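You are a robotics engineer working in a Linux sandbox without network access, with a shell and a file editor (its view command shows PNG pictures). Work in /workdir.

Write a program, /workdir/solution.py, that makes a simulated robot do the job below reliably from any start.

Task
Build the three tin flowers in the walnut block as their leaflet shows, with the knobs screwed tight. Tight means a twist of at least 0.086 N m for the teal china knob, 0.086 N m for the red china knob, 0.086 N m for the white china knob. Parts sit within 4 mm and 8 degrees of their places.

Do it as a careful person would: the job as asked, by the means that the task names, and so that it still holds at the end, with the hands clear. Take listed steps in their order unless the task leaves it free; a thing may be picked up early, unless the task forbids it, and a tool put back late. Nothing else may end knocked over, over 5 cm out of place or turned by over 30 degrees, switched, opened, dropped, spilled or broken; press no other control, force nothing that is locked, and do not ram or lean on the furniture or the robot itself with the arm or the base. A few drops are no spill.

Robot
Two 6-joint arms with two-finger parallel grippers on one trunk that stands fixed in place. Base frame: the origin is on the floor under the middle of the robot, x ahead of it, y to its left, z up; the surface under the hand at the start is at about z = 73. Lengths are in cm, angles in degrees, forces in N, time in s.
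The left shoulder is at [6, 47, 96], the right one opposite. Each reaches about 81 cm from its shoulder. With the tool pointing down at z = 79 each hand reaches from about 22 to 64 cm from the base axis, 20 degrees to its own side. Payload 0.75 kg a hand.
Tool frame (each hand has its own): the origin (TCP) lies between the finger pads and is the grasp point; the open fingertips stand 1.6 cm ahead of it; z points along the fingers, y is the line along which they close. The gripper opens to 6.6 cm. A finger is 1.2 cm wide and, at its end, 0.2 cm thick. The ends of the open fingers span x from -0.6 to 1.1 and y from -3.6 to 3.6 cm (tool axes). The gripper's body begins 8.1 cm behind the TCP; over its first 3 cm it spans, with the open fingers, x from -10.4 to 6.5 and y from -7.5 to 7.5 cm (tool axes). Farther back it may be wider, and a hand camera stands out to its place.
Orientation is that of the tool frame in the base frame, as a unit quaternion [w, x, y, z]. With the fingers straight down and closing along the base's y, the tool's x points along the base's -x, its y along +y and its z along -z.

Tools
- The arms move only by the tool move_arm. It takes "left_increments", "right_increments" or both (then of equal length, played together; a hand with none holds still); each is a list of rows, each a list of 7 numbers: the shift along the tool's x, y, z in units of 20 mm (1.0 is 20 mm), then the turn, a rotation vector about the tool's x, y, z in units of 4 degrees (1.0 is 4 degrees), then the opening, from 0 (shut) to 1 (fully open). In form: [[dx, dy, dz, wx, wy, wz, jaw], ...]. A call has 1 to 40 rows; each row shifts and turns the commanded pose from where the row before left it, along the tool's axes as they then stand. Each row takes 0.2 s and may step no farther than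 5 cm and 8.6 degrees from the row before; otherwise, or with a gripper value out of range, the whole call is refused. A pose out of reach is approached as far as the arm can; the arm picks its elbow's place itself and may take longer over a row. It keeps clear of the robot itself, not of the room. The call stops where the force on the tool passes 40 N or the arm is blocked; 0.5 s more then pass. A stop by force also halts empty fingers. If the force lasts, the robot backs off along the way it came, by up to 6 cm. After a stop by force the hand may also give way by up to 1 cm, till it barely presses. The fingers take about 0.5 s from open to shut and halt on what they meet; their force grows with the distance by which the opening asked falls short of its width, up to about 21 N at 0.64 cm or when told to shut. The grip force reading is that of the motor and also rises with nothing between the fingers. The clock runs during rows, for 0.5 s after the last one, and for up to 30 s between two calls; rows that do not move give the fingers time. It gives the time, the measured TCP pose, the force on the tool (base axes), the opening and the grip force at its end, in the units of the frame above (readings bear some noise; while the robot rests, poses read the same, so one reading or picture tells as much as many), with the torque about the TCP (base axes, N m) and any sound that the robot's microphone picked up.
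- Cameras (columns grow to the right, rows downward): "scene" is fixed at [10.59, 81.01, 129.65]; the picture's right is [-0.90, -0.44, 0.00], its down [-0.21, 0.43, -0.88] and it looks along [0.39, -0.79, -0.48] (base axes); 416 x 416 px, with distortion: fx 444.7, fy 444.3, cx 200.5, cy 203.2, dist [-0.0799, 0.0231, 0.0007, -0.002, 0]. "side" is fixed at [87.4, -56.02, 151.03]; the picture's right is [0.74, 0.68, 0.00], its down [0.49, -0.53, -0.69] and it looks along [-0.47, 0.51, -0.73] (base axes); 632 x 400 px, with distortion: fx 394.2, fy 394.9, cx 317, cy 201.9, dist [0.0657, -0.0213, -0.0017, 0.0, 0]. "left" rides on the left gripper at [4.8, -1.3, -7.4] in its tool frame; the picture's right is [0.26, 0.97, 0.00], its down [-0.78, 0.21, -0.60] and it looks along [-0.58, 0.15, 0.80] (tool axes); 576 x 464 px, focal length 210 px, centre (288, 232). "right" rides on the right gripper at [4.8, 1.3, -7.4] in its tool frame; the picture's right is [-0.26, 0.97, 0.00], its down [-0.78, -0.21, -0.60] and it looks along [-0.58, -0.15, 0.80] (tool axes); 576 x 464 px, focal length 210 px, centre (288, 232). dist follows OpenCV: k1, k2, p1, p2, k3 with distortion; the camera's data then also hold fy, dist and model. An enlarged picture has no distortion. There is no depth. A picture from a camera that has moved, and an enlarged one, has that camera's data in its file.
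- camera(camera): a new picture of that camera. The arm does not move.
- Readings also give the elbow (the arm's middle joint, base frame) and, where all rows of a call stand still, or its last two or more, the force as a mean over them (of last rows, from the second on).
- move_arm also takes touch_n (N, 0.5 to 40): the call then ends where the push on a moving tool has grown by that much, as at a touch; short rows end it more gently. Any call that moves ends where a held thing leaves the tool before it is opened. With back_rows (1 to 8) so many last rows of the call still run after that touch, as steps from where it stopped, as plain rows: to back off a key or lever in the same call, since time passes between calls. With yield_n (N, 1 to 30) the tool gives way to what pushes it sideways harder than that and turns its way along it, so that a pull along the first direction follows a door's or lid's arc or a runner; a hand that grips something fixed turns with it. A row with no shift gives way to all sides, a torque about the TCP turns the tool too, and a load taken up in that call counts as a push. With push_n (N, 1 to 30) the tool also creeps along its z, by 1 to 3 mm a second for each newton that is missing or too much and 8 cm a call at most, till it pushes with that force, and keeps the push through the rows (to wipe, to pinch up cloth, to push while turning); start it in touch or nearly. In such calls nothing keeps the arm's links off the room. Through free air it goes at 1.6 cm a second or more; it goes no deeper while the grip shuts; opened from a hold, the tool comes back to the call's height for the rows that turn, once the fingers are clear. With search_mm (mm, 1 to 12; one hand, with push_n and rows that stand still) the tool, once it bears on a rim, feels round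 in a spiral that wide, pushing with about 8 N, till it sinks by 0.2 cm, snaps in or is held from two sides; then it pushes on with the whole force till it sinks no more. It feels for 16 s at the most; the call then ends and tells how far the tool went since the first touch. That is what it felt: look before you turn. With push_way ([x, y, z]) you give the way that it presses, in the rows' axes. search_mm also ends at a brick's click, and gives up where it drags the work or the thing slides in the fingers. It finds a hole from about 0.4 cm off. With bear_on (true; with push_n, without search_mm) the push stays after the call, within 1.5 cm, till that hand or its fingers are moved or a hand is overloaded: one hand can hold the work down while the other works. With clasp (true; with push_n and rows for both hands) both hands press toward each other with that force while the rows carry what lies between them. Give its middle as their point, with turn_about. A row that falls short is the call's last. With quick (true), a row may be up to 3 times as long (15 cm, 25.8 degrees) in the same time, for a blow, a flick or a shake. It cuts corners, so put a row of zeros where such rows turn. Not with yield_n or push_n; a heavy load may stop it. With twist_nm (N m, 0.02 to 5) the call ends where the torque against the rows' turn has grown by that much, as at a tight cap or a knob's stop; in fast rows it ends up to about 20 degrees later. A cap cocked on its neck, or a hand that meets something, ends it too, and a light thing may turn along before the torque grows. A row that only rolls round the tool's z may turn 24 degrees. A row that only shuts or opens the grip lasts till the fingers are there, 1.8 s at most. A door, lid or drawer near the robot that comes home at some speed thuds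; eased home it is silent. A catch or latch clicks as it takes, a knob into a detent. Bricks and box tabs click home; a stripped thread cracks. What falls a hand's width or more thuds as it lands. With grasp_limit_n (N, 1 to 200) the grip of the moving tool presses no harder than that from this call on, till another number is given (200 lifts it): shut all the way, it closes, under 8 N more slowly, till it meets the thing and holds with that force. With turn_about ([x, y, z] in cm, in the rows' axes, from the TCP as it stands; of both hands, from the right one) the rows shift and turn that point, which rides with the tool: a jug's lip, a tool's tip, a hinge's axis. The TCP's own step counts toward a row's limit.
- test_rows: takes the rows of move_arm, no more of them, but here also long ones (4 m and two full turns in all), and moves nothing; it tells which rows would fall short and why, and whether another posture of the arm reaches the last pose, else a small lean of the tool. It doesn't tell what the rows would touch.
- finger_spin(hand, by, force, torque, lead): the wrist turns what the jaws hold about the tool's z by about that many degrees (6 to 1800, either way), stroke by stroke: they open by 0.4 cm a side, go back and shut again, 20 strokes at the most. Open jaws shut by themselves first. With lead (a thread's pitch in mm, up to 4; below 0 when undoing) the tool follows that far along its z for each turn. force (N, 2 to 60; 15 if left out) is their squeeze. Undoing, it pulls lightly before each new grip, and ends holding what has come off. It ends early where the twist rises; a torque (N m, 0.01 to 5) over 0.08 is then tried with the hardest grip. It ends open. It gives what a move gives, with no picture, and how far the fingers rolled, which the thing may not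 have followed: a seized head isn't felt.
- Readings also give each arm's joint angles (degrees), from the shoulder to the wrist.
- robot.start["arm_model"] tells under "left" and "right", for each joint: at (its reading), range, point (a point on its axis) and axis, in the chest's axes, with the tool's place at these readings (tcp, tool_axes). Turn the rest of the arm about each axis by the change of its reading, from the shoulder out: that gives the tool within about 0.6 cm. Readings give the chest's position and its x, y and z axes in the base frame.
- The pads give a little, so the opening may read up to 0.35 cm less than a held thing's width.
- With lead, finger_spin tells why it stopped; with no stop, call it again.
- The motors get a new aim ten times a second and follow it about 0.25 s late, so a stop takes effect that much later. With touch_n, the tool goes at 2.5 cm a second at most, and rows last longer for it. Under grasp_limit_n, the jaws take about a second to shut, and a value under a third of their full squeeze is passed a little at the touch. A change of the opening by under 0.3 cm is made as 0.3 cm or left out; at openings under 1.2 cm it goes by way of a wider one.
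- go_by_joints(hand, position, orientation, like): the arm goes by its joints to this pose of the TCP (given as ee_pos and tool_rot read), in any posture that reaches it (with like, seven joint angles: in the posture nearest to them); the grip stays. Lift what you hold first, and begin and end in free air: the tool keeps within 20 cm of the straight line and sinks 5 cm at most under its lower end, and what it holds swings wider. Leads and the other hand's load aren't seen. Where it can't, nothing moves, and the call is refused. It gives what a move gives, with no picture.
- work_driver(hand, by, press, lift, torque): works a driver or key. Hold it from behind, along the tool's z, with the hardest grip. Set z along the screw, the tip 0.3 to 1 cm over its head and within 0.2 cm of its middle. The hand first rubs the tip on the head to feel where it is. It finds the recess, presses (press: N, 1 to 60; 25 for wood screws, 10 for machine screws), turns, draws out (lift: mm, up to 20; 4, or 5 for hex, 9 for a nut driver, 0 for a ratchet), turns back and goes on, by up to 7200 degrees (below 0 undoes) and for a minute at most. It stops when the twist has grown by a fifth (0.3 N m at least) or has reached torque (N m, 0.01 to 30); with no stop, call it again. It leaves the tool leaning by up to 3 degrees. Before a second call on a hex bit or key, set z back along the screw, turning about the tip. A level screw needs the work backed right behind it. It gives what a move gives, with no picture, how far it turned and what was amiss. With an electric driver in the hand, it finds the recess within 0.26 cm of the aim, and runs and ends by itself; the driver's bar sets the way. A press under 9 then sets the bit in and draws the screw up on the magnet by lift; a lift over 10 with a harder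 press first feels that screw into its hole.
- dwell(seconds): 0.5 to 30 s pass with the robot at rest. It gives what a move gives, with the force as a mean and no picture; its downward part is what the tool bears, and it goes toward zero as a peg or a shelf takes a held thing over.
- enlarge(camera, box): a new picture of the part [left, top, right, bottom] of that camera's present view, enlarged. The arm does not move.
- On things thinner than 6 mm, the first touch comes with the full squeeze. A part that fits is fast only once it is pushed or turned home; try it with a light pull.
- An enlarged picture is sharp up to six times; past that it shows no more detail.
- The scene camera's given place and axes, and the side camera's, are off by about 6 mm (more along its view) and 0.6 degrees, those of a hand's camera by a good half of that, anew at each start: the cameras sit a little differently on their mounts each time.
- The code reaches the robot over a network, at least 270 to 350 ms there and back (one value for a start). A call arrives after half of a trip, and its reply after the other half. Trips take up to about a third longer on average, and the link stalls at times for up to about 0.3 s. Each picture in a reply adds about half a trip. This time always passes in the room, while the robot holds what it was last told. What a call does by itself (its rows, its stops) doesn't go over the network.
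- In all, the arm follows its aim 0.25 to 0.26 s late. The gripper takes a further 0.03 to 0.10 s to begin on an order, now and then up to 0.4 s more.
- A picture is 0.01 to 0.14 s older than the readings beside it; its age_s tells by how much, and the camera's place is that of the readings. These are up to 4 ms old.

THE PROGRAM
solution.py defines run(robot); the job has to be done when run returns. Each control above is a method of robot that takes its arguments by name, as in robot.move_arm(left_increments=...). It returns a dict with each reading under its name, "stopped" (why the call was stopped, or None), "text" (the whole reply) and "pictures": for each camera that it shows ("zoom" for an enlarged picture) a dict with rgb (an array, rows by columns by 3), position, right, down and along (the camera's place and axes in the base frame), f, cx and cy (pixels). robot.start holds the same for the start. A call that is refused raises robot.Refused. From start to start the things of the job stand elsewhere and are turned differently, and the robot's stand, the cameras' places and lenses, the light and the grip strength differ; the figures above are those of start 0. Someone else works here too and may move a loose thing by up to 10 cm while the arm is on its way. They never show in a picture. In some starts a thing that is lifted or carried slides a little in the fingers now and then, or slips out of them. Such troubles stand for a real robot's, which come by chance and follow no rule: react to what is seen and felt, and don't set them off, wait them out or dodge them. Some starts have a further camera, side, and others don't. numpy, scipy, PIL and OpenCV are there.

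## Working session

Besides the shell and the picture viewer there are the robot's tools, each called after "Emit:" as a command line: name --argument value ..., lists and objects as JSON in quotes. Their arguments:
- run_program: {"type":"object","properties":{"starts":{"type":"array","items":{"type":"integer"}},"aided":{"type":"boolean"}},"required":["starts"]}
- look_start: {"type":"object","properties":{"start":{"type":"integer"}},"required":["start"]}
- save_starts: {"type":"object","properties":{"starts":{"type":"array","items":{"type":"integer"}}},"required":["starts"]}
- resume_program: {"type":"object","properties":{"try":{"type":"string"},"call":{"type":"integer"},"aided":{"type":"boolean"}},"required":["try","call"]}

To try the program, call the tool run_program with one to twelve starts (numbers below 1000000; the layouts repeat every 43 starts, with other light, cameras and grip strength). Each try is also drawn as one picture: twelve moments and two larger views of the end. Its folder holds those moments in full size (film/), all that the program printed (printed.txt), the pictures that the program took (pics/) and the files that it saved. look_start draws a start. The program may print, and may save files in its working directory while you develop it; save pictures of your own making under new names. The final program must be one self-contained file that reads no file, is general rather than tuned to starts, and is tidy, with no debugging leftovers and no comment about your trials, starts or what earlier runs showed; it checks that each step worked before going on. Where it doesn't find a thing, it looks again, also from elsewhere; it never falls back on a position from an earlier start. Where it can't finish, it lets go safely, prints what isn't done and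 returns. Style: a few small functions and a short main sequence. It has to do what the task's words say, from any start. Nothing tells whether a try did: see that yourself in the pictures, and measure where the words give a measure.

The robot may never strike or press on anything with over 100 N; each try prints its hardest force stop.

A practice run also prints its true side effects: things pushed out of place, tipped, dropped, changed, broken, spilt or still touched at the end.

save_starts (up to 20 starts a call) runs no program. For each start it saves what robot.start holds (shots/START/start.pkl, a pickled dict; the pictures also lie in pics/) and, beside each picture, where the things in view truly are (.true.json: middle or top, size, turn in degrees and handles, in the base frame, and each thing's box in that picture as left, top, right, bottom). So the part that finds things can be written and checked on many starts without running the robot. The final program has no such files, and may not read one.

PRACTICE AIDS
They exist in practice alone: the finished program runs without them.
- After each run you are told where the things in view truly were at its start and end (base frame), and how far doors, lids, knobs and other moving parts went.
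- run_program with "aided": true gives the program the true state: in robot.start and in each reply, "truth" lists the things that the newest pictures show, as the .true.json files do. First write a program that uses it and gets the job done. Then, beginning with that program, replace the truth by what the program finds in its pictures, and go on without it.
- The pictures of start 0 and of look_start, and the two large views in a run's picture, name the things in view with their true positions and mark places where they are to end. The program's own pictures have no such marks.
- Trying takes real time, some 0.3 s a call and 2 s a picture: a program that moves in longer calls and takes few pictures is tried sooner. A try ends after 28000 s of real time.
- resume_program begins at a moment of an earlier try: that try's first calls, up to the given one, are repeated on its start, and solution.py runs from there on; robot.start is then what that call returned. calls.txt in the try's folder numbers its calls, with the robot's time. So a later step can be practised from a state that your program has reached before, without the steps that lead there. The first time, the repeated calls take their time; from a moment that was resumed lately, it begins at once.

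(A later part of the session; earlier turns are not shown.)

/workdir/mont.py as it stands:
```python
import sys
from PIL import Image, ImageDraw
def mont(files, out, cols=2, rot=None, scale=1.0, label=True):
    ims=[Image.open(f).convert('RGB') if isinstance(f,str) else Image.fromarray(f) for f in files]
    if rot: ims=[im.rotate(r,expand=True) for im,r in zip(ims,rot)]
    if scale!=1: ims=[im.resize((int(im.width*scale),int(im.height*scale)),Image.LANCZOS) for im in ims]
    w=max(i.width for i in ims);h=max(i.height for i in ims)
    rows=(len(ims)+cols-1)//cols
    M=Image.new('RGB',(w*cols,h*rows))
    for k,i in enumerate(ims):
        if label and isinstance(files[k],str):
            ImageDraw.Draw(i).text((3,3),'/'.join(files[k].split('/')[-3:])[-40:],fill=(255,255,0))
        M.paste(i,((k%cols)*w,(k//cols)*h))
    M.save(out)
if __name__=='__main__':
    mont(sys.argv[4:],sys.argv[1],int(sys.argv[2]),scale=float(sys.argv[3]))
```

View /workdir/tmp/a.png

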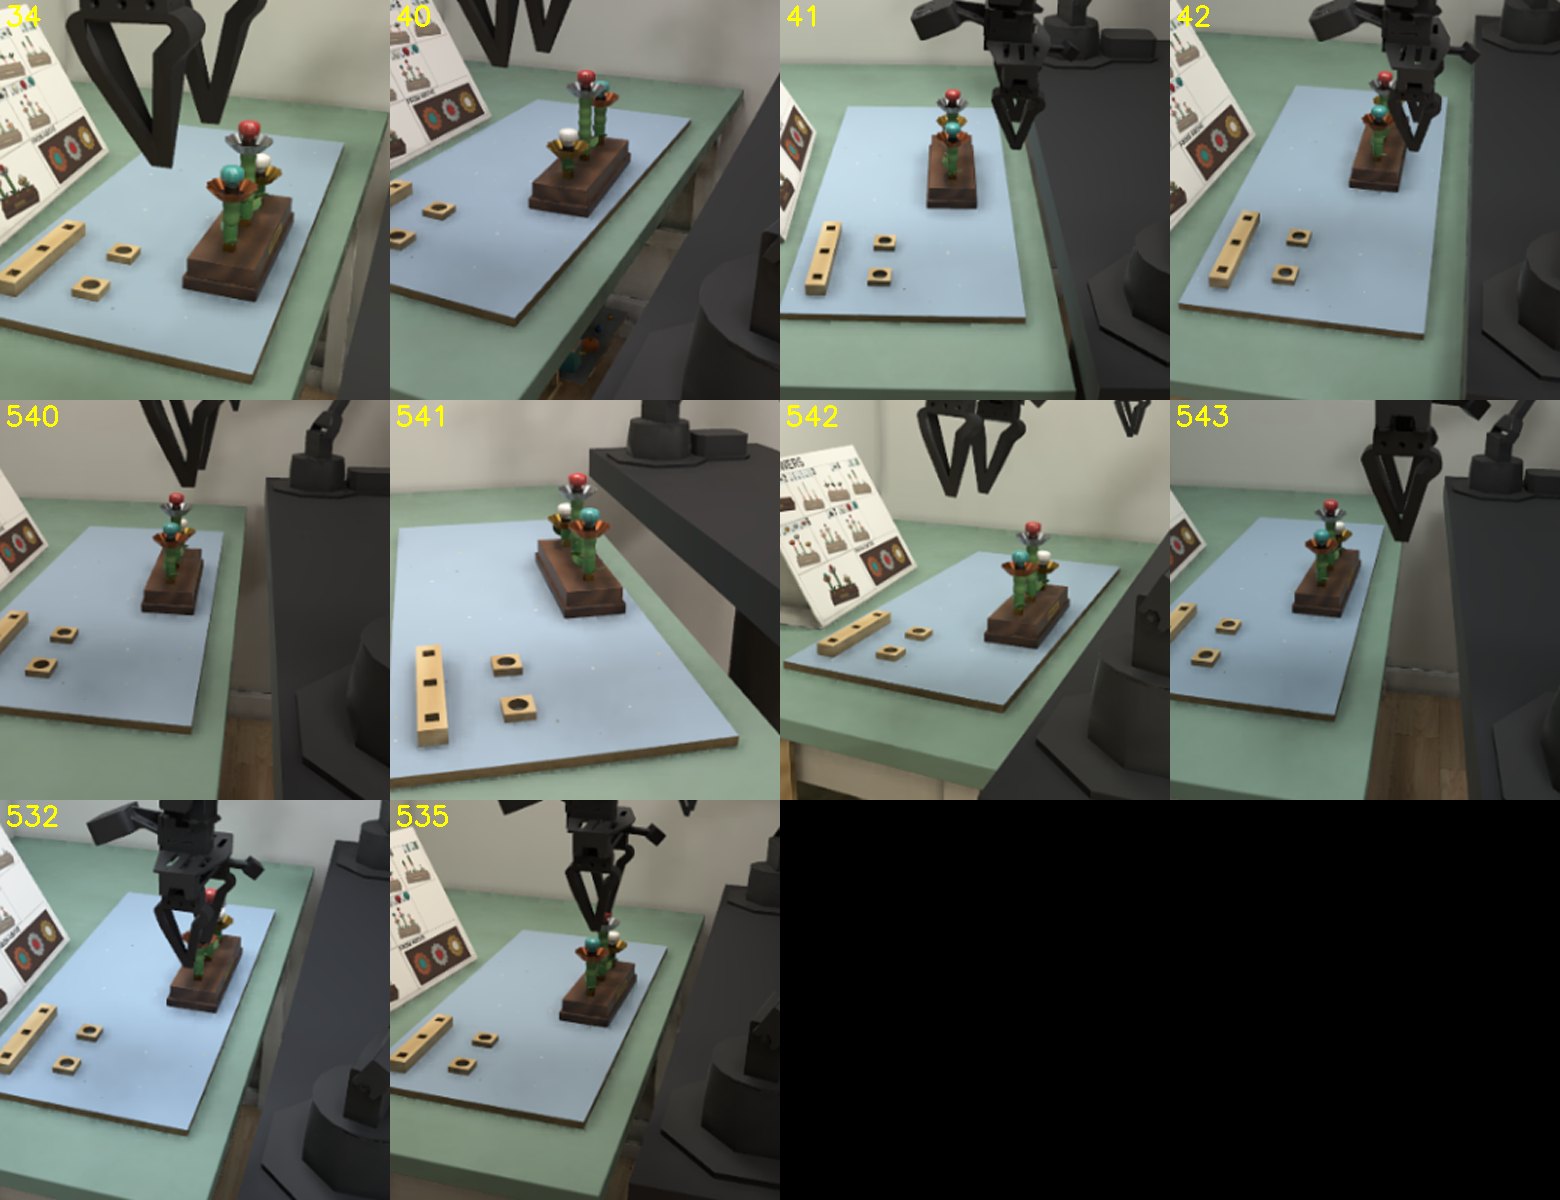

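```bash
cd /workdir && export OMP_NUM_THREADS=1 && python3 mont.py tmp/a.png 6 0.45 $(for s in 41 42; do ls runs/050_start$s/pics/*_zoom.png | sort -t/ -k4 -n | tail -18; done)
```

```text
(no output)
```

View /workdir/tmp/a.png

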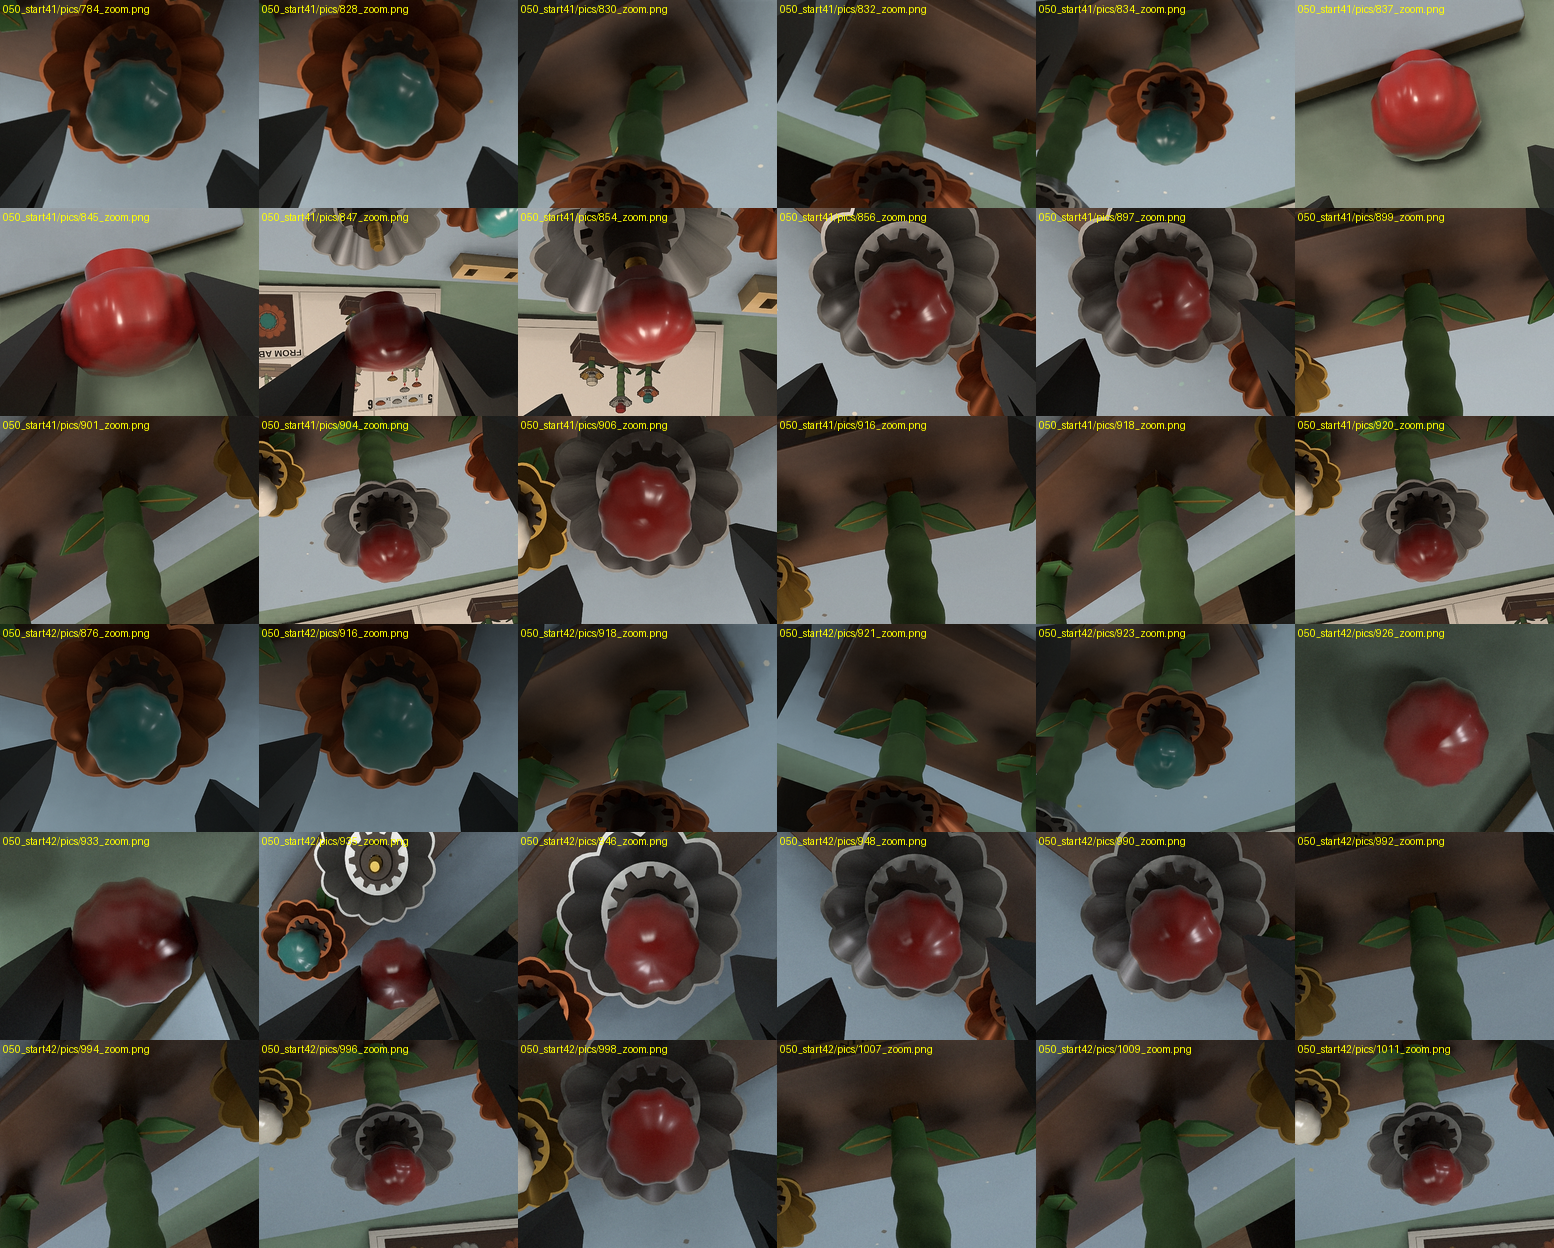

